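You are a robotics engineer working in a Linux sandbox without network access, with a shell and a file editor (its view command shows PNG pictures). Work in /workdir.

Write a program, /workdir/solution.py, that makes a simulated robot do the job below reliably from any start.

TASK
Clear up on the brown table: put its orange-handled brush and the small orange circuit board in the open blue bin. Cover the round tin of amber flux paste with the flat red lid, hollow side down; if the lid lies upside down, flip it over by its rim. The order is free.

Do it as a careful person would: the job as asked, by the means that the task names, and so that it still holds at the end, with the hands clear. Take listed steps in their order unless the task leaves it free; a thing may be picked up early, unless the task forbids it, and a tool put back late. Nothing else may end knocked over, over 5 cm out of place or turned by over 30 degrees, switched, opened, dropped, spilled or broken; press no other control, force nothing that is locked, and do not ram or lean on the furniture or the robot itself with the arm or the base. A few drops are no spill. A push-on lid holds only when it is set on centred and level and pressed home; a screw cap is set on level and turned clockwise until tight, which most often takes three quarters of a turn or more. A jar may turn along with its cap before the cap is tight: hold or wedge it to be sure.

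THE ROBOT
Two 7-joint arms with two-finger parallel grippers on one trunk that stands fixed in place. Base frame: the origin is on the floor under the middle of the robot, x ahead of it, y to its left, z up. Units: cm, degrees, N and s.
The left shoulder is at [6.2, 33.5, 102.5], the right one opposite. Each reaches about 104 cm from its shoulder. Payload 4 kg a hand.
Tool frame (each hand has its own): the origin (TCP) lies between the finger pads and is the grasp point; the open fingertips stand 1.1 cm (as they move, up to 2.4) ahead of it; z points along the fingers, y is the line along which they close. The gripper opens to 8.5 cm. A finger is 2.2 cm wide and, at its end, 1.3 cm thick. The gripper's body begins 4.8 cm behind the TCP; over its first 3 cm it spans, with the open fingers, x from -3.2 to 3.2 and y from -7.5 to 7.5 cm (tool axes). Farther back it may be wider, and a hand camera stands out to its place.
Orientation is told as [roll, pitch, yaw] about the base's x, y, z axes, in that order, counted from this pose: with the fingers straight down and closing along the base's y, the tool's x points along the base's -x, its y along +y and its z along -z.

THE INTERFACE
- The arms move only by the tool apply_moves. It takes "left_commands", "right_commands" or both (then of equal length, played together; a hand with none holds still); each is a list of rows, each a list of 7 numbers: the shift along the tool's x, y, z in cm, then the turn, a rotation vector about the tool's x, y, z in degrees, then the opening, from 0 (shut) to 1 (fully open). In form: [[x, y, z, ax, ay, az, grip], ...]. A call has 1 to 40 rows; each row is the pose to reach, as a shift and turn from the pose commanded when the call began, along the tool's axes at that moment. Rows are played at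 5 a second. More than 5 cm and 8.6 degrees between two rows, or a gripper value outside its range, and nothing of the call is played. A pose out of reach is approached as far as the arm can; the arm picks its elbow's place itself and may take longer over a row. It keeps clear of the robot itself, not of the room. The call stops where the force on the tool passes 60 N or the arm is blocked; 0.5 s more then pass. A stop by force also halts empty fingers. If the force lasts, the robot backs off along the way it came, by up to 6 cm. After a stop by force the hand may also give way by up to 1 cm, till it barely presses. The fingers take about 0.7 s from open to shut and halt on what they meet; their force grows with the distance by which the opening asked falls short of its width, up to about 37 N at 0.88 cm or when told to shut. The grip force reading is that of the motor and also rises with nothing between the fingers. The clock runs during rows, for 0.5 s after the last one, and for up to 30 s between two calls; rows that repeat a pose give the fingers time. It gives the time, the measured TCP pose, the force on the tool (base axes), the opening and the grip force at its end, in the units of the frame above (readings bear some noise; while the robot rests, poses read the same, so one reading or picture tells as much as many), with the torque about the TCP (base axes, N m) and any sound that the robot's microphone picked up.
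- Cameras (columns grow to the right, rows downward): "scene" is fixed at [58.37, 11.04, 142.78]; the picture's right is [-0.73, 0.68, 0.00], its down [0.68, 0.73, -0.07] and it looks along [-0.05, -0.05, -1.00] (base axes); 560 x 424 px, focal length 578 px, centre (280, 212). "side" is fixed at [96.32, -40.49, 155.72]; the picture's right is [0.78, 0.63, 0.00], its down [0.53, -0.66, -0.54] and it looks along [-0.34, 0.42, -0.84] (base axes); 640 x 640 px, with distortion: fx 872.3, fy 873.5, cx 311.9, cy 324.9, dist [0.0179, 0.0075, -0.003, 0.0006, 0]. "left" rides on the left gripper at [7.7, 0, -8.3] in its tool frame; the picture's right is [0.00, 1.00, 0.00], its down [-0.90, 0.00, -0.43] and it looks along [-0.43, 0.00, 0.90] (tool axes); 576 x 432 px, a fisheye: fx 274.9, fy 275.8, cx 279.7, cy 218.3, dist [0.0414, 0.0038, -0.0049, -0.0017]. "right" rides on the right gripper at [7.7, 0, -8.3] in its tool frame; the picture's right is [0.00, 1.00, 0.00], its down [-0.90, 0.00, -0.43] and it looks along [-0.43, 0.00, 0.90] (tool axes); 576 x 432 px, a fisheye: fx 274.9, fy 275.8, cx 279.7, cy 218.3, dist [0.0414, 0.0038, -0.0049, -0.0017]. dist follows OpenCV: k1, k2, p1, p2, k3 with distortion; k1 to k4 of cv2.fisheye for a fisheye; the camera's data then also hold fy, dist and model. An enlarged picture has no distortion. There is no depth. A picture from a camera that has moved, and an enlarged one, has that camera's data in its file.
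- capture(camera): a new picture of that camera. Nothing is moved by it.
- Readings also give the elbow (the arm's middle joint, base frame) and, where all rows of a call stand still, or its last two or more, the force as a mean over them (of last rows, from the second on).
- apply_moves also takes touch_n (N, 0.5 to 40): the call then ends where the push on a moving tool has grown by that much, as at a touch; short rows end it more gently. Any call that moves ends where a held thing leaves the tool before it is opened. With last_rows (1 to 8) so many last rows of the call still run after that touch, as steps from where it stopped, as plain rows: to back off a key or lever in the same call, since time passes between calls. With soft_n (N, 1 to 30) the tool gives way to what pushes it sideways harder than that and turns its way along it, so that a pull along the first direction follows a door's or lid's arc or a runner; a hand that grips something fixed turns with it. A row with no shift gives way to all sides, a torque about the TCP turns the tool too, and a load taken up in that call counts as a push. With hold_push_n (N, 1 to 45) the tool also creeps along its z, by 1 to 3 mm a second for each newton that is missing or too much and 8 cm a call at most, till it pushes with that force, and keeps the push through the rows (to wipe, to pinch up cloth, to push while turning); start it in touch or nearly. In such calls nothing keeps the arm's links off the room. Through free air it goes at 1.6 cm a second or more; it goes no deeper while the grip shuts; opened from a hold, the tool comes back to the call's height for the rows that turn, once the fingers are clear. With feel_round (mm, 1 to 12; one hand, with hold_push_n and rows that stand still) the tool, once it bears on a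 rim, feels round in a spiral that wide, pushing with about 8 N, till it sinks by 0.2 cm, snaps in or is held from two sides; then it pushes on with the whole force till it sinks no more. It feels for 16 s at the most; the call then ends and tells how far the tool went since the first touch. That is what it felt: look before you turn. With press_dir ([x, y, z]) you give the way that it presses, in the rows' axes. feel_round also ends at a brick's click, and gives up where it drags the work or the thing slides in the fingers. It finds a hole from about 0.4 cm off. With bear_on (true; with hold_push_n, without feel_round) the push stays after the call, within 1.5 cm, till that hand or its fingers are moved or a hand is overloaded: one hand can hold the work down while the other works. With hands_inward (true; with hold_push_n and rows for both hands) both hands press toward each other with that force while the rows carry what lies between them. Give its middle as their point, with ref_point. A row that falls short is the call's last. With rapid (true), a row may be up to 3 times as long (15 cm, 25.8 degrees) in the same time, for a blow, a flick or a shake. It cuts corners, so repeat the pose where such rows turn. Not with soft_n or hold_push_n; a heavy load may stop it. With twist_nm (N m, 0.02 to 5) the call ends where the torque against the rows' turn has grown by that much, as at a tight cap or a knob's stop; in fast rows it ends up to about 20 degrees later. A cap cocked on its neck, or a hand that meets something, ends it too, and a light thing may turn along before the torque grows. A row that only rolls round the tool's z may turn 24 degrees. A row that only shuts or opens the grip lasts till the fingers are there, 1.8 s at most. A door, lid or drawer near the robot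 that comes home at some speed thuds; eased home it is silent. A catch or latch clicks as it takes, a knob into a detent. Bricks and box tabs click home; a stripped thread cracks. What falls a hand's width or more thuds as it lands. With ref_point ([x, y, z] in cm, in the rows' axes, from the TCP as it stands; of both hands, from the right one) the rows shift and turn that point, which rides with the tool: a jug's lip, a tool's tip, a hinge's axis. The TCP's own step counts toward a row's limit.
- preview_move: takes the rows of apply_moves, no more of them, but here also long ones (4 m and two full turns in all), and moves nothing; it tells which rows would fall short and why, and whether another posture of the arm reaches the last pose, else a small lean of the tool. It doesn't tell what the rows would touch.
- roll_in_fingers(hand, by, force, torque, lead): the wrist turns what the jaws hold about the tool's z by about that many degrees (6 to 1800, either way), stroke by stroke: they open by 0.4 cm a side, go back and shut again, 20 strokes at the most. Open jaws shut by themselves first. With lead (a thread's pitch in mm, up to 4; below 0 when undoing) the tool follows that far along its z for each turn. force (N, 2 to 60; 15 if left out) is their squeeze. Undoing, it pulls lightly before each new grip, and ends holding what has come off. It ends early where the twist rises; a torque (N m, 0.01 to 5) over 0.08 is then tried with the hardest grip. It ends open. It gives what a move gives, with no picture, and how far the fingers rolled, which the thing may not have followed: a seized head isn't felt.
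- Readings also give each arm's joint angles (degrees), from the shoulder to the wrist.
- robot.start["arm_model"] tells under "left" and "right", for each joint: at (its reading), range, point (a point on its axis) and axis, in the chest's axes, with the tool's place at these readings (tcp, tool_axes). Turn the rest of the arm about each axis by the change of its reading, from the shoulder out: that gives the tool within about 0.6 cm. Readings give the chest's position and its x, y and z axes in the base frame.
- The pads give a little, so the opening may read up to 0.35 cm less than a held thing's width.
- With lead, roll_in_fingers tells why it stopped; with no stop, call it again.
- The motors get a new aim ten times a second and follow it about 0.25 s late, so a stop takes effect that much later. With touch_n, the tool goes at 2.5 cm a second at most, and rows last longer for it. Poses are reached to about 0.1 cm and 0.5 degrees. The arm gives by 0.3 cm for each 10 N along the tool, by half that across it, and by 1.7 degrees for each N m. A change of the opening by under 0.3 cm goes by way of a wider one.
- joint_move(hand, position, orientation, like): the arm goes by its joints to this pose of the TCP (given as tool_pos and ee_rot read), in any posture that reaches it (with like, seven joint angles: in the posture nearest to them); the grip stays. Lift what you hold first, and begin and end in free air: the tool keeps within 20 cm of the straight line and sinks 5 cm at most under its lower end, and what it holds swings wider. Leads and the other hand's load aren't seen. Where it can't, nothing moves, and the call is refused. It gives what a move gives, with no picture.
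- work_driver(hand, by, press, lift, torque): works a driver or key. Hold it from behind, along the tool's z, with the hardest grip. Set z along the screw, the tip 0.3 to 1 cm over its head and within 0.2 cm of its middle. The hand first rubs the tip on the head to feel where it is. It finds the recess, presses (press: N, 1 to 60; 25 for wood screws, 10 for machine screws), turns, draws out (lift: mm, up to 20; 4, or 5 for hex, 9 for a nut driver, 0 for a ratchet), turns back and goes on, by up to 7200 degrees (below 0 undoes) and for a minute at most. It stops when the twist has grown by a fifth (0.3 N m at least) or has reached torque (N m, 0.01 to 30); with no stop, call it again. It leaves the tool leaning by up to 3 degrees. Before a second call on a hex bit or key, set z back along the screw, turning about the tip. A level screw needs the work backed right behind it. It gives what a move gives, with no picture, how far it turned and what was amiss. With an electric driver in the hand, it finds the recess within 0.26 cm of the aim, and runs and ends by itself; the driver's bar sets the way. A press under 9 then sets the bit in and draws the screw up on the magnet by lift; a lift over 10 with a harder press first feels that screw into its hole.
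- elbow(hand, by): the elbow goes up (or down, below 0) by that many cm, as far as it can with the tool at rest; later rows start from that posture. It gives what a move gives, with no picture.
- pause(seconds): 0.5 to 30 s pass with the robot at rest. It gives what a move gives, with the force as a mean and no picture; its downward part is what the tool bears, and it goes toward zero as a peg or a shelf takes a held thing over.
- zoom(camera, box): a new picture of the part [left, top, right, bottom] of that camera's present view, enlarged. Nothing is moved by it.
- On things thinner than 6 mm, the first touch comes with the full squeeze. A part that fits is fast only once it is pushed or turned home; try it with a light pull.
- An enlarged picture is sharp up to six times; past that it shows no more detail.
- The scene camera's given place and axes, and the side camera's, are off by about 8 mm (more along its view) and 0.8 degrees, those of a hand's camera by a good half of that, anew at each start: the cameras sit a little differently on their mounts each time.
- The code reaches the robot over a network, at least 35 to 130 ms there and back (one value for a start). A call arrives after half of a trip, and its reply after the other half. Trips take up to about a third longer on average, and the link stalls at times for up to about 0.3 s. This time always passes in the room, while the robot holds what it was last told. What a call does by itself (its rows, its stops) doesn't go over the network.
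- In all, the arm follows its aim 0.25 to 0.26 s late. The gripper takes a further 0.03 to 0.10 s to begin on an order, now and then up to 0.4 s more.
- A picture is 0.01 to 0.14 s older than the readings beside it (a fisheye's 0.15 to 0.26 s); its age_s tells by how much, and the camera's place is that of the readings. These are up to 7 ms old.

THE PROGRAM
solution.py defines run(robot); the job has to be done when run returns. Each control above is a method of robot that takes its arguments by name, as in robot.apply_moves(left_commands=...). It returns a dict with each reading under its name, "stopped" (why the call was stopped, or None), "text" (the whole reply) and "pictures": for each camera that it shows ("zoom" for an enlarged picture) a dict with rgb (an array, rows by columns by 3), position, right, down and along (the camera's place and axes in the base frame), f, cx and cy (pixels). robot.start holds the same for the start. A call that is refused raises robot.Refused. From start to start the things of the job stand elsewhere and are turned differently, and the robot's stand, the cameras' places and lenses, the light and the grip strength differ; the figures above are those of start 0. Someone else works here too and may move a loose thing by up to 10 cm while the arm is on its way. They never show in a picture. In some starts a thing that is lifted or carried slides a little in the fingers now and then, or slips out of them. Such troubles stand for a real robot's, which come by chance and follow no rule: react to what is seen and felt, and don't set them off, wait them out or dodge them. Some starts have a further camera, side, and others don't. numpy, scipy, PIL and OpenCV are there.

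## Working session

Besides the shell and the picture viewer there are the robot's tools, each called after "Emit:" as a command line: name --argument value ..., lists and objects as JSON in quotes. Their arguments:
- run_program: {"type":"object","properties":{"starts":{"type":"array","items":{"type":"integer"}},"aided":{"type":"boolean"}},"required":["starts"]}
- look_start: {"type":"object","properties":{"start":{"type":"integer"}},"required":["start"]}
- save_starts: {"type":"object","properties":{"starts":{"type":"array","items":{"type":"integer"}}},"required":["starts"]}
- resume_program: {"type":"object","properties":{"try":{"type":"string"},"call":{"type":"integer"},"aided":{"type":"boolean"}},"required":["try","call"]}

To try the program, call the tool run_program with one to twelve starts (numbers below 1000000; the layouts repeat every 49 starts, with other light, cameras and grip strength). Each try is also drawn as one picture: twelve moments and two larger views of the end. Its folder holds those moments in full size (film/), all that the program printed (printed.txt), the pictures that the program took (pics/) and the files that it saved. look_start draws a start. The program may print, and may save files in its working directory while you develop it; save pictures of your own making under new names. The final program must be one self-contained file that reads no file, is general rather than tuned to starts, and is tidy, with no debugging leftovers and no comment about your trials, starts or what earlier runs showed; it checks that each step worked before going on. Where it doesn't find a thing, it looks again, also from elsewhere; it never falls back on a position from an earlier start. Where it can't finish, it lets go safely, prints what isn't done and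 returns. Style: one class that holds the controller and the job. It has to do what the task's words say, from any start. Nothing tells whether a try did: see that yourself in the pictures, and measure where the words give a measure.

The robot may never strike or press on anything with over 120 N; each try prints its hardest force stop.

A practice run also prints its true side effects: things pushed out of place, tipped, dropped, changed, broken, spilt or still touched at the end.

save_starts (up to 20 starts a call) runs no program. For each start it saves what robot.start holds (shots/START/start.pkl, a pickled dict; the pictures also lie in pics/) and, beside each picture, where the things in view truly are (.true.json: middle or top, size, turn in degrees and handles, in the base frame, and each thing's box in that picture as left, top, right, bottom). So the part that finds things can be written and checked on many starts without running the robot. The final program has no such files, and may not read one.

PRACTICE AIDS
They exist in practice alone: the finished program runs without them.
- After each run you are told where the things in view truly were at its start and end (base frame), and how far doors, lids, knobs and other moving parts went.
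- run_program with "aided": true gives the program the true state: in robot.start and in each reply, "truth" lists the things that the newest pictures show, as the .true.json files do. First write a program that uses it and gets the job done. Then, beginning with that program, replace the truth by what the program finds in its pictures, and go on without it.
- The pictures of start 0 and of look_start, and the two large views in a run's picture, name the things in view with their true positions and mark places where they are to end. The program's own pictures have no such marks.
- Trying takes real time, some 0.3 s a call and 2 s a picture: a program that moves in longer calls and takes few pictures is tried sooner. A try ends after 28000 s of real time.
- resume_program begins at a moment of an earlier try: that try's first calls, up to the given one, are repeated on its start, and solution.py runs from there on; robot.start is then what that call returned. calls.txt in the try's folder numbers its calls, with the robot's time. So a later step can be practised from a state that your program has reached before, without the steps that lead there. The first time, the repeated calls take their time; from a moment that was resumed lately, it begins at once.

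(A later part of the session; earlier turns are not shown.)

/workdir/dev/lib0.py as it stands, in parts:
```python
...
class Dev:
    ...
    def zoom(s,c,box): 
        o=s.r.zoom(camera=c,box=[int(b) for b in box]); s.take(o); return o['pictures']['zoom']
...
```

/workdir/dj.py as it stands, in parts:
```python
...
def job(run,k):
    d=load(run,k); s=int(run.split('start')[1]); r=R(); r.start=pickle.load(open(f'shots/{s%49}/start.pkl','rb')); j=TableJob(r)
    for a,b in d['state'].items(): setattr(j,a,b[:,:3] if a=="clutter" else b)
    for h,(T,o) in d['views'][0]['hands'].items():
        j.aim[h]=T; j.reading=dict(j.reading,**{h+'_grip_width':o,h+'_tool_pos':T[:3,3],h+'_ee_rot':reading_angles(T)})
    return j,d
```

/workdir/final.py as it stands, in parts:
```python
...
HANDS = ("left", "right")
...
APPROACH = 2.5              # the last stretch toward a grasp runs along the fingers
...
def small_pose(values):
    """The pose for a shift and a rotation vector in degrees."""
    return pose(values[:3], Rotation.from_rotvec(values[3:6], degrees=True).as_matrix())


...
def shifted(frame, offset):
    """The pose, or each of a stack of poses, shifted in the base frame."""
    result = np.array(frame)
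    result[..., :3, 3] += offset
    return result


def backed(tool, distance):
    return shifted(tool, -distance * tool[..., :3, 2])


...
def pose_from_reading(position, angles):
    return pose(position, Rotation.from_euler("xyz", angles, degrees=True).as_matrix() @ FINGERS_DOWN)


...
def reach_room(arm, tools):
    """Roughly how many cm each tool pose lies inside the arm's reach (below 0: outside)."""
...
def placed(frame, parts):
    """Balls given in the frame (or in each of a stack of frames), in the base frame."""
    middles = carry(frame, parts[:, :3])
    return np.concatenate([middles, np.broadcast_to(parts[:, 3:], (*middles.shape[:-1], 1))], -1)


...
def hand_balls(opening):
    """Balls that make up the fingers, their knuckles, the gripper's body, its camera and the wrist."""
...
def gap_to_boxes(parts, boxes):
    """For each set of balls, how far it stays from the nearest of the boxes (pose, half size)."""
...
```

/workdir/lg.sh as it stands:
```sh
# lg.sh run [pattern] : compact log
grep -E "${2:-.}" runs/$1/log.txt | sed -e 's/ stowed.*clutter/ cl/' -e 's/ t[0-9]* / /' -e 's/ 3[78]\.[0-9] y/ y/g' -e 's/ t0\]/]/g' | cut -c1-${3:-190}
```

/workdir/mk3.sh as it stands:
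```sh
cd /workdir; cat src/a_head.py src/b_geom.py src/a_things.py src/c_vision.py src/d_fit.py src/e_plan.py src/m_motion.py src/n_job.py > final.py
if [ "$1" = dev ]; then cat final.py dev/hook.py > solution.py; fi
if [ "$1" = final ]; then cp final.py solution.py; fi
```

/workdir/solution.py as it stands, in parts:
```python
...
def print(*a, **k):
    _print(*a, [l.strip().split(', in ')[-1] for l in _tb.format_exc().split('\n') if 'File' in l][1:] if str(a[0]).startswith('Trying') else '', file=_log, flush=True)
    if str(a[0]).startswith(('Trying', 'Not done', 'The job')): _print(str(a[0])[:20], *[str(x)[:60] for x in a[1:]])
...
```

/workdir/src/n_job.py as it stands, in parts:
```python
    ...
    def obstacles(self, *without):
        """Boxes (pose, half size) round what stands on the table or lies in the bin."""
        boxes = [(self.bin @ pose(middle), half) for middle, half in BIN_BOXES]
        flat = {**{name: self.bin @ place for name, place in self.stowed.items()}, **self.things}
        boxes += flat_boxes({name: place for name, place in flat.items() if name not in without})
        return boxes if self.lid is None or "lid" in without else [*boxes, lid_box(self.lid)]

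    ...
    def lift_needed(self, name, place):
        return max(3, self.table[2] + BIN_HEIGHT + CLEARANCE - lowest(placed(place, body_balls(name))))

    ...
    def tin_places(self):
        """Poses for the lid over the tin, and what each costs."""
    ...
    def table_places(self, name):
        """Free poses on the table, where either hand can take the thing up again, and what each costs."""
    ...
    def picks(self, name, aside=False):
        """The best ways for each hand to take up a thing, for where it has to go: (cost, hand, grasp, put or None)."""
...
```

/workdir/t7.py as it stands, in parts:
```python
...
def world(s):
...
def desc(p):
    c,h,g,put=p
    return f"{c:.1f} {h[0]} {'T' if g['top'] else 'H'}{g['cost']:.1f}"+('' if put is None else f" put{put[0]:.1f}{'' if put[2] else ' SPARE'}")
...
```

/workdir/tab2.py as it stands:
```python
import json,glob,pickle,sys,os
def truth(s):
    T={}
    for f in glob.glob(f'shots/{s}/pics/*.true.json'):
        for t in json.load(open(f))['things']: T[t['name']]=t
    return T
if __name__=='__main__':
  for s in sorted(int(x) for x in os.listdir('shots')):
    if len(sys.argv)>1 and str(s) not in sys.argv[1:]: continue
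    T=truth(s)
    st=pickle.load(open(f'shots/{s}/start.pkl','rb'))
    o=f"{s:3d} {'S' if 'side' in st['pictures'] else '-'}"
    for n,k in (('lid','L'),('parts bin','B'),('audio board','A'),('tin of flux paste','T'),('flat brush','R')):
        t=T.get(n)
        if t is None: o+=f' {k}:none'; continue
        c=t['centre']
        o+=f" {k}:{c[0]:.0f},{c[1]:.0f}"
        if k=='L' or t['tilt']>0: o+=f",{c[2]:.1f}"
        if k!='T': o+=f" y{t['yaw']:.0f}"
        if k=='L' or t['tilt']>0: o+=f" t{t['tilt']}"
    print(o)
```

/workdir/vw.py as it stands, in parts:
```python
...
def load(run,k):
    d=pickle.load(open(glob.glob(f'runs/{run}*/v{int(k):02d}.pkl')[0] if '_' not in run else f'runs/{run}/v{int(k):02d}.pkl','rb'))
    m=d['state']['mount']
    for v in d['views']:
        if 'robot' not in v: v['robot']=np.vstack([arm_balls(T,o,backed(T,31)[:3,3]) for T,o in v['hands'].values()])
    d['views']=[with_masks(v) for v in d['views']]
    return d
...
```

```bash
cd /workdir && ls runs/025_start45 runs/025_start45/film | head -60; sed -n 64,73p runs/025_start45/calls.txt; cat dev/exp_board.py | head -60; ls dev
```

```text
runs/025_start45:
calls.txt
film
film.png
log.txt
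pics
printed.txt
solution.py
v01.pkl
v02.pkl
v03.pkl
v04.pkl
v05.pkl
v06.pkl
v07.pkl
v08.pkl
v09.pkl
v10.pkl
v11.pkl
v12.pkl
v13.pkl
v14.pkl
v15.pkl
v16.pkl
v17.pkl
v18.pkl
v19.pkl
v20.pkl
v21.pkl
v22.pkl
v23.pkl
v24.pkl
v25.pkl
v26.pkl
v27.pkl
v28.pkl
v29.pkl
v30.pkl
v31.pkl
v32.pkl

runs/025_start45/film:
00_0s.png
01_19s.png
02_65s.png
03_88s.png
04_116s.png
05_147s.png
06_190s.png
07_231s.png
08_285s.png
09_342s.png
10_423s.png
11_480s.png
64 121.2 s zoom
65 127.0 s apply_moves
66 129.3 s apply_moves
67 132.9 s apply_moves
68 135.1 s apply_moves
69 136.2 s apply_moves
70 137.7 s apply_moves
71 139.9 s apply_moves
72 141.9 s apply_moves
73 142.0 s preview_move

def run(robot):
    j = Dev(_Spy(robot)); j.survey(); out = []; home = j.things["board"]
    for lean, x, opening in ((0, 0, 8), (9, 3, 7.2), (18, 1.5, 7.2), (27, 0, 8), (35, -1.5, 8)):
        line = "l%d" % lean
        for press, sq in ((0.15, 5.95), (0.15, 5.8), (0.15, 5.6), (0.3, 5.8), (0.0, 5.8)):
            place = j.things["board"]; hand = "right"
            g = min([flat_grasp(x, 6.3, opening, sq, l, f, 0) for l in (lean, -lean) for f in (1, -1)],
                key=lambda g: -min(reach_room(j.arm[hand], place @ g["open"]), 5) + angle_between(place @ g["open"], j.aim[hand]) / 90)
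            g["press"] = press; landing = place @ g["open"]; line += " | p%.2f s%.2f " % (press, sq)
            try:
                j.set_opening(hand, opening)
                if not j.travel(hand, shifted(backed(landing, APPROACH), 6 * Z), [landing]): line += "notravel"; continue
                j.glance(hand, place[:3, 3]); seen = j.things["board"]
                if angle_between(seen, place) > 90: seen = seen @ flat_pose(0, 0, 0, 180)
                j.things["board"] = seen
                j.must_move(hand, shifted(backed(seen @ g["open"], APPROACH), 3 * Z))
                j.pinch(hand, seen, g); w0 = j.width(hand); f = j.reading[hand + "_force"][2]; gf = j.reading[hand + "_grasp_force"]
                T = j.aim[hand]; U = shifted(T, 4 * Z); j.move(hand, shifted(T, 1.5 * Z), step=0.4); j.move(hand, U, U @ pose(axes=turn(Y, 15)), U @ pose(axes=turn(X, 12)), U); w1 = j.width(hand)
                j.move(hand, shifted(T, 0.15 * Z), step=0.4)
                line += "w%.2f/%.2f f%.0f g%.0f" % (w0, w1, f, gf)
                j.play(hand, [shifted(j.aim[hand], 0.1 * Z)] * 3, [7.2] * 3)
            except RuntimeError as e:
                line += "FAIL %s" % str(e)[12:25]
            j.aim[hand] = j.tool(hand); j.move(hand, shifted(j.aim[hand], 9 * Z))
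        out.append(line)
    _print("\n".join(out))
D.pkl
cnt
e1.py
e10.py
e2.py
e3.py
e4.py
e5.py
e6.py
e7.py
e8.py
e9.py
exp_board.py
hook.py
lib0.py
vg.py
x1.py
```

```bash
cd /workdir && cat > dev/x2.py <<'EOF'

def run(robot):
    r = robot.start
    def tool(r): return pose_from_reading(r["left_tool_pos"], r["left_ee_rot"])
    def show(r):
        b = [t for t in robot.zoom(camera="left", box=[150, 150, 430, 430]).get("truth", []) if t["name"] == "audio board"]
        print(r["left_tool_pos"], r["left_grip_width"], r["left_grasp_force"], r["left_force"], r["stopped"], [(t["centre"], t.get("tilt")) for t in b])
    show(r)
    T = tool(r); g = 5.85 / 8.5
    for n, s in ((4, 0.375), (3, 1.2), (3, 1.2), (3, 1.2), (3, 1.2)):
        rows = [[*(T[:3, :3].T @ (Z * s * (i + 1))), 0, 0, 0, g] for i in range(n)]
        r = robot.apply_moves(left_commands=rows); show(r)
EOF
cat final.py dev/x2.py > solution.py
```

```text
(no output)
```

Emit:
resume_program --try "025_start45" --call 95 --aided true

```text
start 45: the program ran to its end; ended at 192 s after 11 calls; force stops 0; side effects: amber board is still touched; picture: runs/026_start45/film.png
truly, at the start (base frame, cm): flat brush middle [49.1, -2.3, 38.5], turned 16.0 degrees; parts bin middle [69.4, 13.0, 44.2], turned -172.0 degrees; audio board middle [55.1, -7.5, 38.7], turned -89.0 degrees; lid middle [53.8, 17.1, 39.8], turned -89.0 degrees; tin of flux paste middle [55.5, 10.6, 38.8], turned -178.0 degrees; brass lug middle [49.5, -6.2, 38.1], turned -89.0 degrees; piece of sleeving middle [44.7, -10.4, 38.3]
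truly, at the end (base frame, cm): flat brush middle [70.1, 13.9, 38.9], turned -67.0 degrees; parts bin middle [69.4, 13.0, 44.2], turned -172.0 degrees; audio board middle [55.8, -7.2, 54.4], turned -93.0 degrees; lid middle [53.8, 17.1, 39.8], turned -89.0 degrees; tin of flux paste middle [55.5, 10.6, 38.8], turned -178.0 degrees; brass lug middle [49.3, -6.2, 38.1], turned -89.0 degrees; piece of sleeving middle [44.7, -10.4, 38.3]; screw middle [42.2, -2.3, 38.3], turned -170.0 degrees; brown table middle [55.9, 4.1, 19.0], turned -90.0 degrees; fan rotor middle [56.3, -43.0, 39.4], turned to -0.0 degrees (shut 0.0, open 360.0); fan head middle [63.5, -45.5, 37.3], turned to -0.0 degrees (shut 0.0, open 25.0)
truly, parts that move: fan rotor turns from 0 (shut) to 360 (open) degrees: -0 at the start, -0 to -0 on the way, -0 at the end; fan head turns from 0 (shut) to 25 (open) degrees: -0 at the start, -0 to -0 on the way, -0 at the end
[55.84, -7.21, 40.09] 6.28 13.5 [0.4, -0.5, 4.1] None [([55.9, -7.2, 38.7], 0)]
[55.75, -7.14, 41.4] 6.28 12.8 [0.4, 0.3, -0.7] None [([55.8, -7.2, 40.0], 0)]
[55.75, -7.16, 44.94] 6.28 13.0 [0.9, -0.6, -0.2] None [([55.8, -7.2, 43.5], 0)]
[55.76, -7.09, 48.53] 6.28 12.5 [-0.5, 0.1, -0.2] None [([55.8, -7.1, 47.1], 0)]
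[55.68, -7.19, 52.17] 6.28 13.2 [-0.3, -0.5, -2.1] None [([55.7, -7.2, 50.8], 0)]
[55.75, -7.18, 55.79] 6.28 12.7 [0.1, 0.1, 0.8] None [([55.8, -7.2, 54.4], 0)]
```

```bash
cd /workdir && grep -E "stop:|snd|Trying" runs/02[2-5]_*/log.txt | sed -e 's/runs\///' -e 's/log.txt://' | cut -c1-170
```

```text
022_start1/Trying again: the fingers shut on 0.01 cm, not on 1.38 cm ['fetch', 'fetch', 'pinch', 'pinch']
022_start1/   #104 stop: stopped (left hand): the held thing left the tool; the commanded pose is now the measured  
022_start1/Trying again: the right arm was stopped on its way (stopped (left hand): the held thing left the tool; the commanded pose is now the measured one) ['deliver', 
022_start13/   #116 stop: stopped in row 5 (right hand): the held thing left the tool; the commanded pose is now the 
022_start28/Trying again: the left hand did not arrive (None) ['fetch', 'fetch', 'must_move']
022_start37/Trying again: the fingers shut on 0.00 cm, not on 1.71 cm ['fetch', 'fetch', 'pinch', 'pinch']
022_start4/   #36 stop: stopped in row 7 (left hand): the held thing left the tool; the commanded pose is now the  
022_start4/Trying again: the brush has left the fingers ['fetch', 'fetch', 'lift_out', 'must_move', 'move', 'play', 'lose_load']
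022_start4/   #64 stop: stopped in row 20 (left hand): the held thing left the tool; the commanded pose is now the 
022_start4/Trying again: the brush has left the fingers ['deliver', 'travel', 'travel', 'must_move', 'move', 'play', 'lose_load']
022_start4/   #164 stop: stopped in row 10 (left hand): the held thing left the tool; the commanded pose is now the 
022_start4/Trying again: the board has left the fingers ['deliver', 'travel', 'travel', 'must_move', 'move', 'play', 'lose_load']
022_start4/Trying again: the fingers shut on 5.97 cm, not on 6.30 cm ['fetch', 'fetch', 'pinch', 'pinch']
022_start9/Trying again: the fingers shut on 0.03 cm, not on 1.48 cm ['fetch', 'fetch', 'pinch', 'pinch']
022_start9/   #100 stop: stopped in row 5 (left hand): the held thing left the tool; the commanded pose is now the  
022_start9/Trying again: the fingers shut on 5.84 cm, not on 6.30 cm ['fetch', 'fetch', 'pinch', 'pinch']
022_start9/   #103 stop: stopped in row 3 (left hand): the held thing left the tool; the commanded pose is now the  
025_start11/Trying again: the left hand did not arrive (None) ['deliver', 'travel', 'travel', 'must_move', 'must_move']
025_start38/Trying again: no hand gets to the lid ['fetch', 'fetch']
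025_start43/Trying again: the board has left the fingers ['deliver', 'lower', 'lower', 'feel_toward', 'feel_toward', 'move', 'play', 'lose_load']
025_start45/   #68 stop: stopped in row 5 (left hand): the held thing left the tool; the commanded pose is now the  
025_start45/   #71 stop: stopped in row 9 (left hand): the held thing left the tool; the commanded pose is now the  
025_start45/Trying again: the board has left the fingers ['fetch', 'fetch', 'lift_out', 'must_move', 'must_move', 'move', 'play', 'lose_load']
025_start45/   #97 stop: stopped in row 10 (left hand): the held thing left the tool; the commanded pose is now the 
025_start45/Trying again: the board has left the fingers ['fetch', 'fetch', 'lift_out', 'must_move', 'must_move', 'move', 'play', 'lose_load']
025_start45/   #123 stop: stopped in row 9 (left hand): the held thing left the tool; the commanded pose is now the  
025_start45/Trying again: the board has left the fingers ['fetch', 'fetch', 'lift_out', 'must_move', 'must_move', 'move', 'play', 'lose_load']
025_start45/   #183 stop: stopped in row 1 (left hand): the held thing left the tool; the commanded pose is now the  
025_start45/Trying again: the lid has left the fingers ['fetch', 'fetch', 'lift_out', 'must_move', 'must_move', 'move', 'play', 'lose_load']
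025_start47/Trying again: the fingers shut on 5.94 cm, not on 6.30 cm ['fetch', 'fetch', 'pinch', 'pinch']
```

```bash
cd /workdir && cat > dev/x2.py <<'EOF'

def run(robot):
    r = robot.start
    def tool(r): return pose_from_reading(r["left_tool_pos"], r["left_ee_rot"])
    def show(r):
        b = [t for t in robot.zoom(camera="left", box=[150, 150, 430, 430]).get("truth", []) if t["name"] == "audio board"]
        print(r["left_tool_pos"], r["left_grip_width"], r["left_grasp_force"], r["left_force"], (r["stopped"] or "")[:60], [(t["centre"], t.get("tilt")) for t in b], r.get("sound"))
    T = tool(r); g = 5.85 / 8.5
    for n, s in ((4, 0.375), (12, 1.15)):
        rows = [[*(T[:3, :3].T @ (Z * s * (i + 1))), 0, 0, 0, g] for i in range(n)]
        r = robot.apply_moves(left_commands=rows)
    show(r); print(r["text"][:600])
EOF
cat final.py dev/x2.py > solution.py
```

```text
(no output)
```

Emit:
resume_program --try "025_start45" --call 95 --aided true

```text
start 45: the program ran to its end; ended at 189 s after 3 calls; force stops 0; side effects: amber board is still touched; picture: runs/027_start45/film.png
truly, at the start (base frame, cm): flat brush middle [49.1, -2.3, 38.5], turned 16.0 degrees; parts bin middle [69.4, 13.0, 44.2], turned -172.0 degrees; audio board middle [55.1, -7.5, 38.7], turned -89.0 degrees; lid middle [53.8, 17.1, 39.8], turned -89.0 degrees; tin of flux paste middle [55.5, 10.6, 38.8], turned -178.0 degrees; brass lug middle [49.5, -6.2, 38.1], turned -89.0 degrees; piece of sleeving middle [44.7, -10.4, 38.3]
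truly, at the end (base frame, cm): flat brush middle [70.1, 13.9, 38.9], turned -67.0 degrees; parts bin middle [69.4, 13.0, 44.2], turned -172.0 degrees; audio board middle [55.8, -7.1, 53.7], turned -93.0 degrees; lid middle [53.8, 17.1, 39.8], turned -89.0 degrees; tin of flux paste middle [55.5, 10.6, 38.8], turned -178.0 degrees; brass lug middle [49.3, -6.2, 38.1], turned -89.0 degrees; piece of sleeving middle [44.7, -10.4, 38.3]; screw middle [42.2, -2.3, 38.3], turned -170.0 degrees; brown table middle [55.9, 4.1, 19.0], turned -90.0 degrees; fan rotor middle [56.3, -43.0, 39.4], turned to -0.0 degrees (shut 0.0, open 360.0); fan head middle [63.5, -45.5, 37.3], turned to -0.0 degrees (shut 0.0, open 25.0)
truly, parts that move: fan rotor turns from 0 (shut) to 360 (open) degrees: -0 at the start, -0 to -0 on the way, -0 at the end; fan head turns from 0 (shut) to 25 (open) degrees: -0 at the start, -0 to -0 on the way, -0 at the end
[55.74, -7.02, 55.13] 6.28 12.8 [0.6, 0.4, -0.6]  [([55.8, -7.1, 53.7], 0)] None
t: 189.3
left_tool_pos: [55.74, -7.02, 55.13]
left_ee_rot: [0.3, 18.7, -179.0]
left_force: [0.6, 0.4, -0.6]
left_ft_torque: [-0.02, 0.02, -0.04]
left_grip_width: 6.28
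left_grasp_force: 12.8
left_joint angles: [30.3, 81.8, -29.0, 72.5, 80.7, 38.6, -103.1]
left_elbow: [42.27, 12.75, 108.96]
right_tool_pos: [50.9, -21.35, 78.07]
right_ee_rot: [32.6, -7.5, -5.5]
right_force: [0.2, -0.3, 0.9]
right_ft_torque: [-0.02, 0.0, 0.0]
right_grip_width: 8.54
right_grasp_force: 0.0
right_joint angles: [-39.7, 57.4, -51.2, 114.3, 28.6, 17.1, 157.8]
right_elbow: [32.31, -56.35, 125.67]
left joints allow a turn
```

```bash
cd /workdir && cat t7.py dj.py; sh lg.sh 025_start38 . 220 | head -20
```

```text
import sys,pickle,time,numpy as np,os
os.system('sh mk3.sh x')
exec(open('final.py').read())
from tab2 import truth
np.set_printoptions(precision=1,suppress=True,linewidth=200)
class R:
    class Refused(Exception): pass
def world(s):
    r=R(); r.start=pickle.load(open(f'shots/{s}/start.pkl','rb')); j=TableJob(r); T=truth(s)
    b=np.array(T['flat brush']['centre']); j.table=np.array([b[0]+6.8,b[1]+6.4,38.])
    t=T['parts bin']; j.bin=flat_pose(*t['centre'][:2],38,t['yaw'])
    for n,k,o in (('tin','tin of flux paste',0),('board','audio board',90),('brush','flat brush',0)):
        if k in T: j.things[n]=flat_pose(*T[k]['centre'][:2],38,T[k]['yaw']+o)
    t=T['lid']; best=None
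    for a in range(0,360,10):
        Rm=turn([np.cos(np.radians(a)),np.sin(np.radians(a)),0],t['tilt'] if t['tilt']<90 else 180-t['tilt'])
        for y in range(0,180,2) :
            A=Rm@turn(Z,y)@(np.eye(3) if t['tilt']<90 else turn(X,180))
            if abs((np.degrees(np.arctan2(A[1,0],A[0,0]))-t['yaw']+90)%180-90)>1.5: continue
            P=pose(t['centre'],A); p=carry(P,LID_SHAPE[:-8])[:,2]; pp=placed(P,body_balls('lid'))
            e=abs(p.min()-t['foot_top_z'][0])+abs(p.max()-t['foot_top_z'][1])+3*abs(gap_to_boxes(pp,[(j.bin@pose(m),h) for m,h in BIN_BOXES]))*(t['centre'][2]>42)-(A[1,2]>0)*(30<t['tilt']<150)
            if best is None or e<best[0]: best=(e,P)
    j.lid=best[1]; j.clutter=np.array([[b[0]+.4+dx,b[1]-3.9+dy,38.3] for dx in(-.4,.4) for dy in (-.7,0,.7)])
    return j
def desc(p):
    c,h,g,put=p
    return f"{c:.1f} {h[0]} {'T' if g['top'] else 'H'}{g['cost']:.1f}"+('' if put is None else f" put{put[0]:.1f}{'' if put[2] else ' SPARE'}")
if __name__=='__main__':
  for s in map(int,sys.argv[1:]) if len(sys.argv)>1 else range(49):
    j=world(s); o=[]; t0=time.time()
    for step in range(6):
        if not j.undone(): break
        name,plans,aside=j.next_fetch()
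        if not plans: o.append(name+' NONE'); break
        c,h,g,put=plans[0]; o.append(name+' '+desc(plans[0]))
        if put is None:
            j.aim[h]=shifted(j.lid@g['shut'],Z*17); j.load=dict(name='lid',hand=h,grasp=g,place=np.linalg.inv(g['shut']),origin=None); j.lid=None; j.reading=dict(j.reading,**{h+'_grip_width':.3})
            hs=j.handovers(); j.load=None
            if not hs: o.append('HANDOVER NONE'); break
            put=hs[0][3]; o.append(f"ho{hs[0][0]:.1f} g{hs[0][2]['cost']:.1f} put{put[0]:.1f}{'' if put[2] else ' SPARE'}")
        if name=='lid':
            j.lid=put[1]
            if put[2]: j.covered_tin=j.things.pop('tin')
            elif j.covered_tin is not None: j.things['tin']=j.covered_tin; j.covered_tin=None
        elif put[2]: j.stowed[name]=np.linalg.inv(j.bin)@put[1]; j.things.pop(name)
        else: j.things[name]=put[1]
    print(s,' | '.join(o),f'{time.time()-t0:.0f}s',flush=True)
exec(open('vw.py').read().split("if __name__")[0])
class R:
    class Refused(Exception): pass
def job(run,k):
    d=load(run,k); s=int(run.split('start')[1]); r=R(); r.start=pickle.load(open(f'shots/{s%49}/start.pkl','rb')); j=TableJob(r)
    for a,b in d['state'].items(): setattr(j,a,b[:,:3] if a=="clutter" else b)
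    for h,(T,o) in d['views'][0]['hands'].items():
        j.aim[h]=T; j.reading=dict(j.reading,**{h+'_grip_width':o,h+'_tool_pos':T[:3,3],h+'_ee_rot':reading_angles(T)})
    return j,d
#21 survey v3 bin[58.5 14.2 y-77](e0.01,0.06) lid[64.6 12.7 46.3 y90 t51](e0.00,0.01,-0.12 t51) tin[77.9 8.2 y0](e0.15,0.05) board[60.0 -7.2 y1](e-0.05,0.25) brush[54.2 -2.0 y15](e0.15,0.25) cl 95 
#21 fetch lid [] 
Trying again: no hand gets to the lid ['fetch', 'fetch']
#32 survey v5 bi li ti bo br cl 93 
#32 fetch lid ['18.7 l T'] 
#38 glance v6 bi li ti bo br 
#39 pinch left tool [59.2 11.1 50.2 y-92 t123] in thing [-4.2   5.06  2.45] [ 0.   -0.36 -0.93]  
#41   feel True short [-0.24  0.31  0.13] 
#43   felt [ 0.01 -0.01 -0.01] w 1.32 
#48 load v7 True moved 0.14 cm 3.1 deg [62.3 12.9 60.9 y87 t50] (e0.14,0.10,-0.16 t51) w 1.32 
#51 glance v8 bi ti bo br 
#56 load v9 True moved 0.31 cm 1.7 deg [77.7 7.3 55.0 y97 t1] (e0.05,0.07,0.27 t1) w 1.32 
#59 glance v10 bi ti bo br 
#59 lower lid [78.0 7.5 39.7 y96] tool [73.4 2.9 42.2 y-84 t160] 
#62   feel True short [-0.11 -0.05  0.62] 
#74 survey v12 bi lid[77.6 7.3 40.0 y97 t2](e-0.26,-0.06,0.19 t0) bo br cl 95 
#74 fetch brush ['4.9 r T', '5.0 r T', '5.1 l T'] 
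#82 glance v13 bi li bo br 
#83 pinch right tool [51.1 -2.9 40.3 y-164 t161] in thing [-3.28  0.    2.62] [ 0.33  0.   -0.95]  
#85   feel True short [-0.06  0.03  0.69] 
```

```bash
cd /workdir && cat > t15.py <<'EOF'
import sys
exec(open('t7.py').read().split("if __name__")[0])
rng=np.random.default_rng(1)
for s in map(int,sys.argv[1:]):
    j=world(s); lid=j.lid.copy(); o=[]
    for k in range(5):
        j.lid=lid@small_pose(np.r_[rng.normal(0,.12,3),rng.normal(0,1.0,3)]) if k else lid
        p=j.picks('lid'); o.append(f"{len(p)}:"+(desc(p[0]) if p else 'NONE'))
    print(s,'t%.0f'%np.degrees(np.arccos(lid[2,2])),' | '.join(o),flush=True)
EOF
time python3 t15.py 3 9 11 17 18 21 22 23 24 28 32 36 37 38 40 42 0 14 31
```

```text
3 t55 3:8.8 l T1.5 put3.9 | 3:8.6 l T1.5 put3.9 | 3:8.9 l T1.5 put3.9 | 3:8.9 l T1.5 put3.9 | 3:8.9 l T1.5 put3.9
9 t61 4:12.6 l T2.6 put4.3 | 4:13.6 l T2.6 put4.3 | 4:12.0 l T2.6 put4.3 | 4:12.6 l T2.6 put4.3 | 4:12.6 l T2.6 put4.3
11 t60 3:15.3 l T2.3 put9.2 | 3:15.3 l T2.3 put9.2 | 3:15.3 l T2.3 put9.2 | 3:15.3 l T2.3 put9.2 | 3:15.3 l T2.3 put9.2
17 t50 3:10.4 l T1.5 put8.5 | 3:10.4 l T1.5 put8.4 | 4:10.7 l T1.5 put8.4 | 3:10.5 l T1.5 put8.5 | 3:10.2 l T1.5 put8.4
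18 t44 6:17.7 l T2.3 put15.5 | 6:18.0 l T2.3 put15.5 | 6:17.7 l T2.3 put15.4 | 6:17.9 l T2.3 put15.5 | 6:18.0 l T2.3 put15.5
21 t53 3:16.4 l T1.5 put10.8 | 3:15.9 l T1.5 put10.8 | 3:16.4 l T1.5 put10.8 | 4:15.9 l T1.5 put10.8 | 4:16.0 l T1.5 put10.8
22 t53 4:17.2 l T0.4 put12.7 | 4:16.4 l T0.4 put12.7 | 4:19.1 l T0.4 put12.7 | 4:19.5 l T0.4 put12.7 | 4:16.6 l T0.4 put12.7
23 t49 4:6.7 l T1.5 put4.9 | 4:6.8 l T1.5 put4.9 | 4:6.7 l T0.8 put5.4 | 4:4.4 l T0.8 put0.8 | 4:7.3 l T1.5 put4.9
24 t136 8:4.3 l H0.9 | 8:4.2 l H0.9 | 8:4.9 l H1.9 | 8:4.4 l H0.9 | 8:4.2 l H0.9
28 t60 2:7.4 l T1.6 put0.9 | 2:7.2 l T1.6 put0.9 | 2:7.7 l T1.6 put0.9 | 2:7.7 l T1.6 put0.9 | 2:7.8 l T1.6 put0.9
32 t58 4:15.8 l T2.4 put10.2 | 4:20.0 l T2.4 put10.2 | 4:14.5 l T2.4 put10.2 | 4:16.4 l T2.4 put10.2 | 4:16.7 l T2.4 put10.1
36 t51 6:5.8 r T1.5 put1.9 | 6:6.1 r T1.5 put1.9 | 6:6.5 r T1.5 put1.9 | 6:7.2 r T1.5 put1.9 | 6:6.3 r T1.5 put1.9
37 t55 3:13.9 l T2.3 put7.6 | 3:14.3 l T2.3 put7.6 | 3:14.3 l T2.3 put7.6 | 3:13.9 l T2.3 put7.6 | 3:13.9 l T2.3 put7.6
38 t51 1:23.9 l T3.1 put19.8 | 2:16.6 l T1.6 put8.8 | 2:17.0 l T1.6 put8.8 | 2:17.1 l T1.6 put8.8 | 1:23.9 l T3.1 put19.8
40 t51 4:11.3 l T1.5 put8.8 | 4:12.7 l T1.5 put8.8 | 4:11.4 l T1.5 put8.8 | 4:11.2 l T1.5 put8.8 | 4:11.1 l T1.5 put8.8
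42 t52 4:11.3 l T1.5 put8.8 | 4:11.4 l T1.5 put8.8 | 4:11.9 l T1.5 put8.8 | 4:11.4 l T1.5 put8.9 | 4:11.2 l T1.5 put8.8
0 t180 4:6.4 l H2.1 | 4:6.4 l H2.1 | 4:6.4 l H2.1 | 4:5.6 l H2.1 | 4:5.9 l H2.1
14 tnan 3:7.6 l H2.9 | 3:7.7 l H4.1 | 3:7.6 l H2.9 | 3:7.6 l H2.9 | 3:7.7 l H4.1
31 t180 3:7.5 l H3.3 | 3:7.4 l H3.3 | 3:7.4 l H3.3 | 3:7.5 l H3.3 | 3:7.2 l H3.3/workdir/t15.py:9: RuntimeWarning: invalid value encountered in arccos
  print(s,'t%.0f'%np.degrees(np.arccos(lid[2,2])),' | '.join(o),flush=True)

real	0m25.917s
user	0m24.793s
sys	0m0.627s
```

```bash
cd /workdir && cat > t16.py <<'EOF'
exec(open('dj.py').read())
import sys
j,d=job('025_start38',3)
j2,d2=job('025_start38',7)
j.bin,j.things=j2.bin,j2.things
j3,_=job('025_start38',4)
j=j3; place=j.lid; print(place.round(2), j.bin.round(2))
boxes=j.obstacles('lid'); lift=j.lift_needed('lid',place)
for g in j.grasps['lid']:
    if not g['top']: continue
    T=place@g['open']
    gap=min(gap_to_boxes(placed(backed(T,b),hand_balls(g['opening'])),boxes) for b in (0,APPROACH))
    rr=[[round(float(reach_room(j.arm[h],shifted(T,l*Z))),1) for l in (0,lift)] for h in HANDS]
    if gap>-1.0: print(g['shut'][:3,3].round(1),T[:3,2].round(2),'gap %.2f'%gap,rr)
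EOF
python3 t16.py
```

```text
[[ 0.   -0.98 -0.2  64.6 ]
 [ 0.64 -0.15  0.75 12.71]
 [-0.77 -0.13  0.63 46.28]
 [ 0.    0.    0.    1.  ]] [[ 0.22  0.98  0.   58.51]
 [-0.98  0.22  0.   14.16]
 [ 0.    0.    1.   37.8 ]
 [ 0.    0.    0.    1.  ]]
[-4.2  4.4  2.8] [ 0.27 -0.74 -0.61] gap 1.22 [[13.9, 14.8], [-14.9, -10.6]]
[-4.2  4.4  2.8] [ 0.27 -0.74 -0.61] gap 0.03 [[13.9, 14.8], [-14.9, -10.6]]
[-4.2  4.8  2.6] [ 0.43 -0.7  -0.57] gap 0.50 [[13.0, 10.6], [-11.6, -6.7]]
[-4.2  4.8  2.6] [ 0.43 -0.7  -0.57] gap -0.79 [[13.0, 10.6], [-11.6, -6.7]]
[-4.2  5.1  2.5] [ 0.54 -0.65 -0.54] gap -0.03 [[11.8, 8.2], [-9.3, -4.1]]
[-4.2  5.3  2.2] [ 0.64 -0.6  -0.49] gap -0.31 [[10.3, 6.6], [-7.2, -1.5]]
[-2.1  4.4  2.8] [ 0.27 -0.74 -0.61] gap -0.15 [[12.8, 14.7], [-16.6, -12.0]]
[-2.1  4.4  2.8] [ 0.27 -0.74 -0.61] gap -0.00 [[12.8, 14.7], [-16.6, -12.0]]
[-2.1  4.8  2.6] [ 0.43 -0.7  -0.57] gap -0.47 [[11.9, 11.3], [-13.3, -8.3]]
[-2.1  5.1  2.5] [ 0.54 -0.65 -0.54] gap -0.95 [[10.7, 9.0], [-11.1, -5.6]]
[-4.2 -4.4  2.8] [ 0.13 -0.76 -0.63] gap -0.49 [[6.2, 11.3], [-23.4, -19.7]]
[-4.2 -4.4  2.8] [ 0.13 -0.76 -0.63] gap -0.49 [[6.2, 11.3], [-23.4, -19.7]]
[-4.2 -4.8  2.6] [-0.04 -0.77 -0.64] gap -0.85 [[1.1, 6.1], [-27.0, -23.4]]
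[-4.2 -4.8  2.6] [-0.04 -0.77 -0.64] gap -0.85 [[1.1, 6.1], [-27.0, -23.4]]
[-4.2 -5.1  2.5] [-0.17 -0.76 -0.63] gap -0.75 [[-2.6, 2.2], [-29.4, -25.8]]
[-4.2 -5.1  2.5] [-0.17 -0.76 -0.63] gap -0.75 [[-2.6, 2.2], [-29.4, -25.8]]
[-4.2 -5.3  2.2] [-0.28 -0.74 -0.61] gap -0.84 [[-6.4, -1.7], [-31.6, -28.1]]
[-4.2 -5.3  2.2] [-0.28 -0.74 -0.61] gap -0.84 [[-6.4, -1.7], [-31.6, -28.1]]
[-2.1 -4.4  2.8] [ 0.13 -0.76 -0.63] gap -0.68 [[5.4, 11.1], [-24.9, -21.0]]
[-2.1 -4.4  2.8] [ 0.13 -0.76 -0.63] gap -0.68 [[5.4, 11.1], [-24.9, -21.0]]
[-2.1 -4.8  2.6] [-0.04 -0.77 -0.64] gap -0.75 [[0.3, 5.6], [-28.4, -24.7]]
[-2.1 -4.8  2.6] [-0.04 -0.77 -0.64] gap -0.75 [[0.3, 5.6], [-28.4, -24.7]]
[-2.1 -5.1  2.5] [-0.17 -0.76 -0.63] gap -0.84 [[-3.4, 1.7], [-30.8, -27.1]]
[-2.1 -5.1  2.5] [-0.17 -0.76 -0.63] gap -0.84 [[-3.4, 1.7], [-30.8, -27.1]]
[-2.1 -5.3  2.2] [-0.28 -0.74 -0.61] gap -0.88 [[-7.1, -2.1], [-33.0, -29.3]]
[-2.1 -5.3  2.2] [-0.28 -0.74 -0.61] gap -0.88 [[-7.1, -2.1], [-33.0, -29.3]]
[ 0.  -4.4  2.8] [ 0.13 -0.76 -0.63] gap -0.38 [[4.4, 10.5], [-26.4, -22.3]]
[ 0.  -4.4  2.8] [ 0.13 -0.76 -0.63] gap -0.38 [[4.4, 10.5], [-26.4, -22.3]]
[ 0.  -4.8  2.6] [-0.04 -0.77 -0.64] gap -0.45 [[-0.5, 5.1], [-29.9, -26.0]]
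[ 0.  -4.8  2.6] [-0.04 -0.77 -0.64] gap -0.45 [[-0.5, 5.1], [-29.9, -26.0]]
[ 0.  -5.1  2.5] [-0.17 -0.76 -0.63] gap -0.56 [[-4.2, 1.2], [-32.2, -28.3]]
[ 0.  -5.1  2.5] [-0.17 -0.76 -0.63] gap -0.56 [[-4.2, 1.2], [-32.2, -28.3]]
[ 0.  -5.3  2.2] [-0.28 -0.74 -0.61] gap -0.80 [[-7.9, -2.6], [-34.4, -30.5]]
[ 0.  -5.3  2.2] [-0.28 -0.74 -0.61] gap -0.80 [[-7.9, -2.6], [-34.4, -30.5]]
[-8.1  0.   2.8] [ 0.2  -0.71 -0.68] gap 1.14 [[14.0, 13.2], [-14.5, -11.1]]
[-8.1  0.   2.8] [ 0.2  -0.71 -0.68] gap 1.14 [[14.0, 13.2], [-14.5, -11.1]]
[-8.5  0.   2.6] [ 0.19 -0.58 -0.79] gap 1.22 [[15.1, 13.6], [-10.2, -7.3]]
[-8.5  0.   2.6] [ 0.19 -0.58 -0.79] gap 1.22 [[15.1, 13.6], [-10.2, -7.3]]
[-8.8  0.   2.4] [ 0.19 -0.48 -0.86] gap 1.25 [[15.2, 13.4], [-7.4, -4.7]]
[-8.8  0.   2.4] [ 0.19 -0.48 -0.86] gap 1.25 [[15.2, 13.4], [-7.4, -4.7]]
[-9.   0.   2.2] [ 0.18 -0.37 -0.91] gap 1.28 [[14.7, 12.7], [-4.6, -2.2]]
[-9.   0.   2.2] [ 0.18 -0.37 -0.91] gap 1.28 [[14.7, 12.7], [-4.6, -2.2]]
```

```bash
cd /workdir && cat >> t16.py <<'EOF'
print(j.table, len(j.clutter), [len(x[1]) for x in (j.tin_places(), j.table_places('lid'))])
P,c=j.table_places('lid'); print(np.c_[P[:,:2,3],np.degrees(np.arctan2(P[:,1,0],P[:,0,0])),c].round(1)[np.argsort(c)][:10])
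for s in (3,9,11,17,18,21,22,23,24,28,32,36,37,38,40,42,0,14,31,1,6,13):
    exec(open('t7.py').read().split("if __name__")[0].split("class R:")[1].split("def world")[1].join(["from tab2 import truth\ndef world",""])) if s==3 else None
    j=world(s); print(s,[len(x[1]) for x in (j.tin_places(), j.table_places('lid'))],end='; ')
EOF
python3 t16.py | tail -14
```

```text
[-8.1  0.   2.8] [ 0.2  -0.71 -0.68] gap 1.14 [[14.0, 13.2], [-14.5, -11.1]]
[-8.1  0.   2.8] [ 0.2  -0.71 -0.68] gap 1.14 [[14.0, 13.2], [-14.5, -11.1]]
[-8.5  0.   2.6] [ 0.19 -0.58 -0.79] gap 1.22 [[15.1, 13.6], [-10.2, -7.3]]
[-8.5  0.   2.6] [ 0.19 -0.58 -0.79] gap 1.22 [[15.1, 13.6], [-10.2, -7.3]]
[-8.8  0.   2.4] [ 0.19 -0.48 -0.86] gap 1.25 [[15.2, 13.4], [-7.4, -4.7]]
[-8.8  0.   2.4] [ 0.19 -0.48 -0.86] gap 1.25 [[15.2, 13.4], [-7.4, -4.7]]
[-9.   0.   2.2] [ 0.18 -0.37 -0.91] gap 1.28 [[14.7, 12.7], [-4.6, -2.2]]
[-9.   0.   2.2] [ 0.18 -0.37 -0.91] gap 1.28 [[14.7, 12.7], [-4.6, -2.2]]
[60.75  4.25 37.8 ] 95 [212, 4]
[[ 70.8  -1.8 120.   12.6]
 [ 70.8  -1.8 -60.   12.6]
 [ 74.8  -5.8  90.   15.2]
 [ 74.8  -5.8 -90.   15.2]]
3 [135, 4]; 9 [540, 4]; 11 [540, 4]; 17 [540, 8]; 18 [309, 4]; 21 [100, 0]; 22 [237, 4]; 23 [540, 4]; 24 [538, 0]; 28 [540, 0]; 32 [540, 2]; 36 [508, 22]; 37 [540, 0]; 38 [202, 4]; 40 [540, 0]; 42 [540, 4]; 0 [540, 16]; 14 [182, 10]; 31 [352, 10]; 1 [384, 0]; 6 [389, 4]; 13 [498, 2]; 
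```

```bash
cd /workdir && cat > t17.py <<'EOF'
import glob,pickle,numpy as np,sys
for run in sorted(glob.glob('runs/%s_start*'%sys.argv[1])):
    prev={}; out=[]; held=set()
    for f in sorted(glob.glob(run+'/v*.pkl')):
        d=pickle.load(open(f,'rb')); L=d['state']['load']
        for n,t in d['truth'].items():
            c=np.array(t['centre'])
            if n in prev and np.linalg.norm(c-prev[n][0])>1.5 and abs(c[2]-prev[n][0][2])<0.4 and c[2]<47 and not (n in('flat brush','audio board') and np.linalg.norm(c-prev[n][0])>11):
                out.append("%s %s %.1f,%.1f dyaw%.0f"%(f[-7:-4],n[:11],*(c-prev[n][0])[:2],(t.get('yaw') or 0)-(prev[n][1] or 0)))
            prev[n]=(c,t.get('yaw'))
    if out: print(run[5:],' | '.join(out))
EOF
python3 t17.py '0[12]?'
```

```text
018_start4 v05 flat brush -4.5,-1.4 dyaw1
018_start48 v05 parts bin 1.4,-1.7 dyaw-6
018_start7 v09 audio board 0.9,2.3 dyaw-1 | v16 audio board 0.7,-1.8 dyaw7
019_start10 v05 audio board -0.8,-1.9 dyaw-10 | v09 audio board 6.3,3.6 dyaw3 | v11 audio board -3.3,-0.5 dyaw-2 | v15 audio board 2.2,0.1 dyaw356 | v21 audio board -1.5,0.3 dyaw0 | v23 audio board 3.0,0.3 dyaw-355 | v35 audio board -4.2,-0.4 dyaw352 | v37 audio board 2.2,0.3 dyaw-48
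019_start44 v05 audio board -0.3,2.4 dyaw-1 | v07 audio board -0.5,2.3 dyaw1 | v07 brass lug -0.4,1.7 dyaw-10 | v11 screw -1.2,1.0 dyaw76 | v23 audio board 0.7,-5.1 dyaw4 | v25 audio board 0.7,-2.8 dyaw2 | v29 audio board 4.2,4.9 dyaw6 | v33 audio board 1.5,1.5 dyaw-18
020_start10 v08 audio board -1.2,-2.0 dyaw0 | v12 audio board 1.2,1.8 dyaw1 | v13 audio board -1.4,-2.5 dyaw0
021_start44 v22 audio board -0.8,1.8 dyaw-4
022_start4 v22 audio board 6.2,1.3 dyaw-13 | v25 audio board -1.3,5.0 dyaw1
022_start9 v15 audio board 7.2,3.1 dyaw1
025_start47 v16 audio board -0.1,4.5 dyaw9
```

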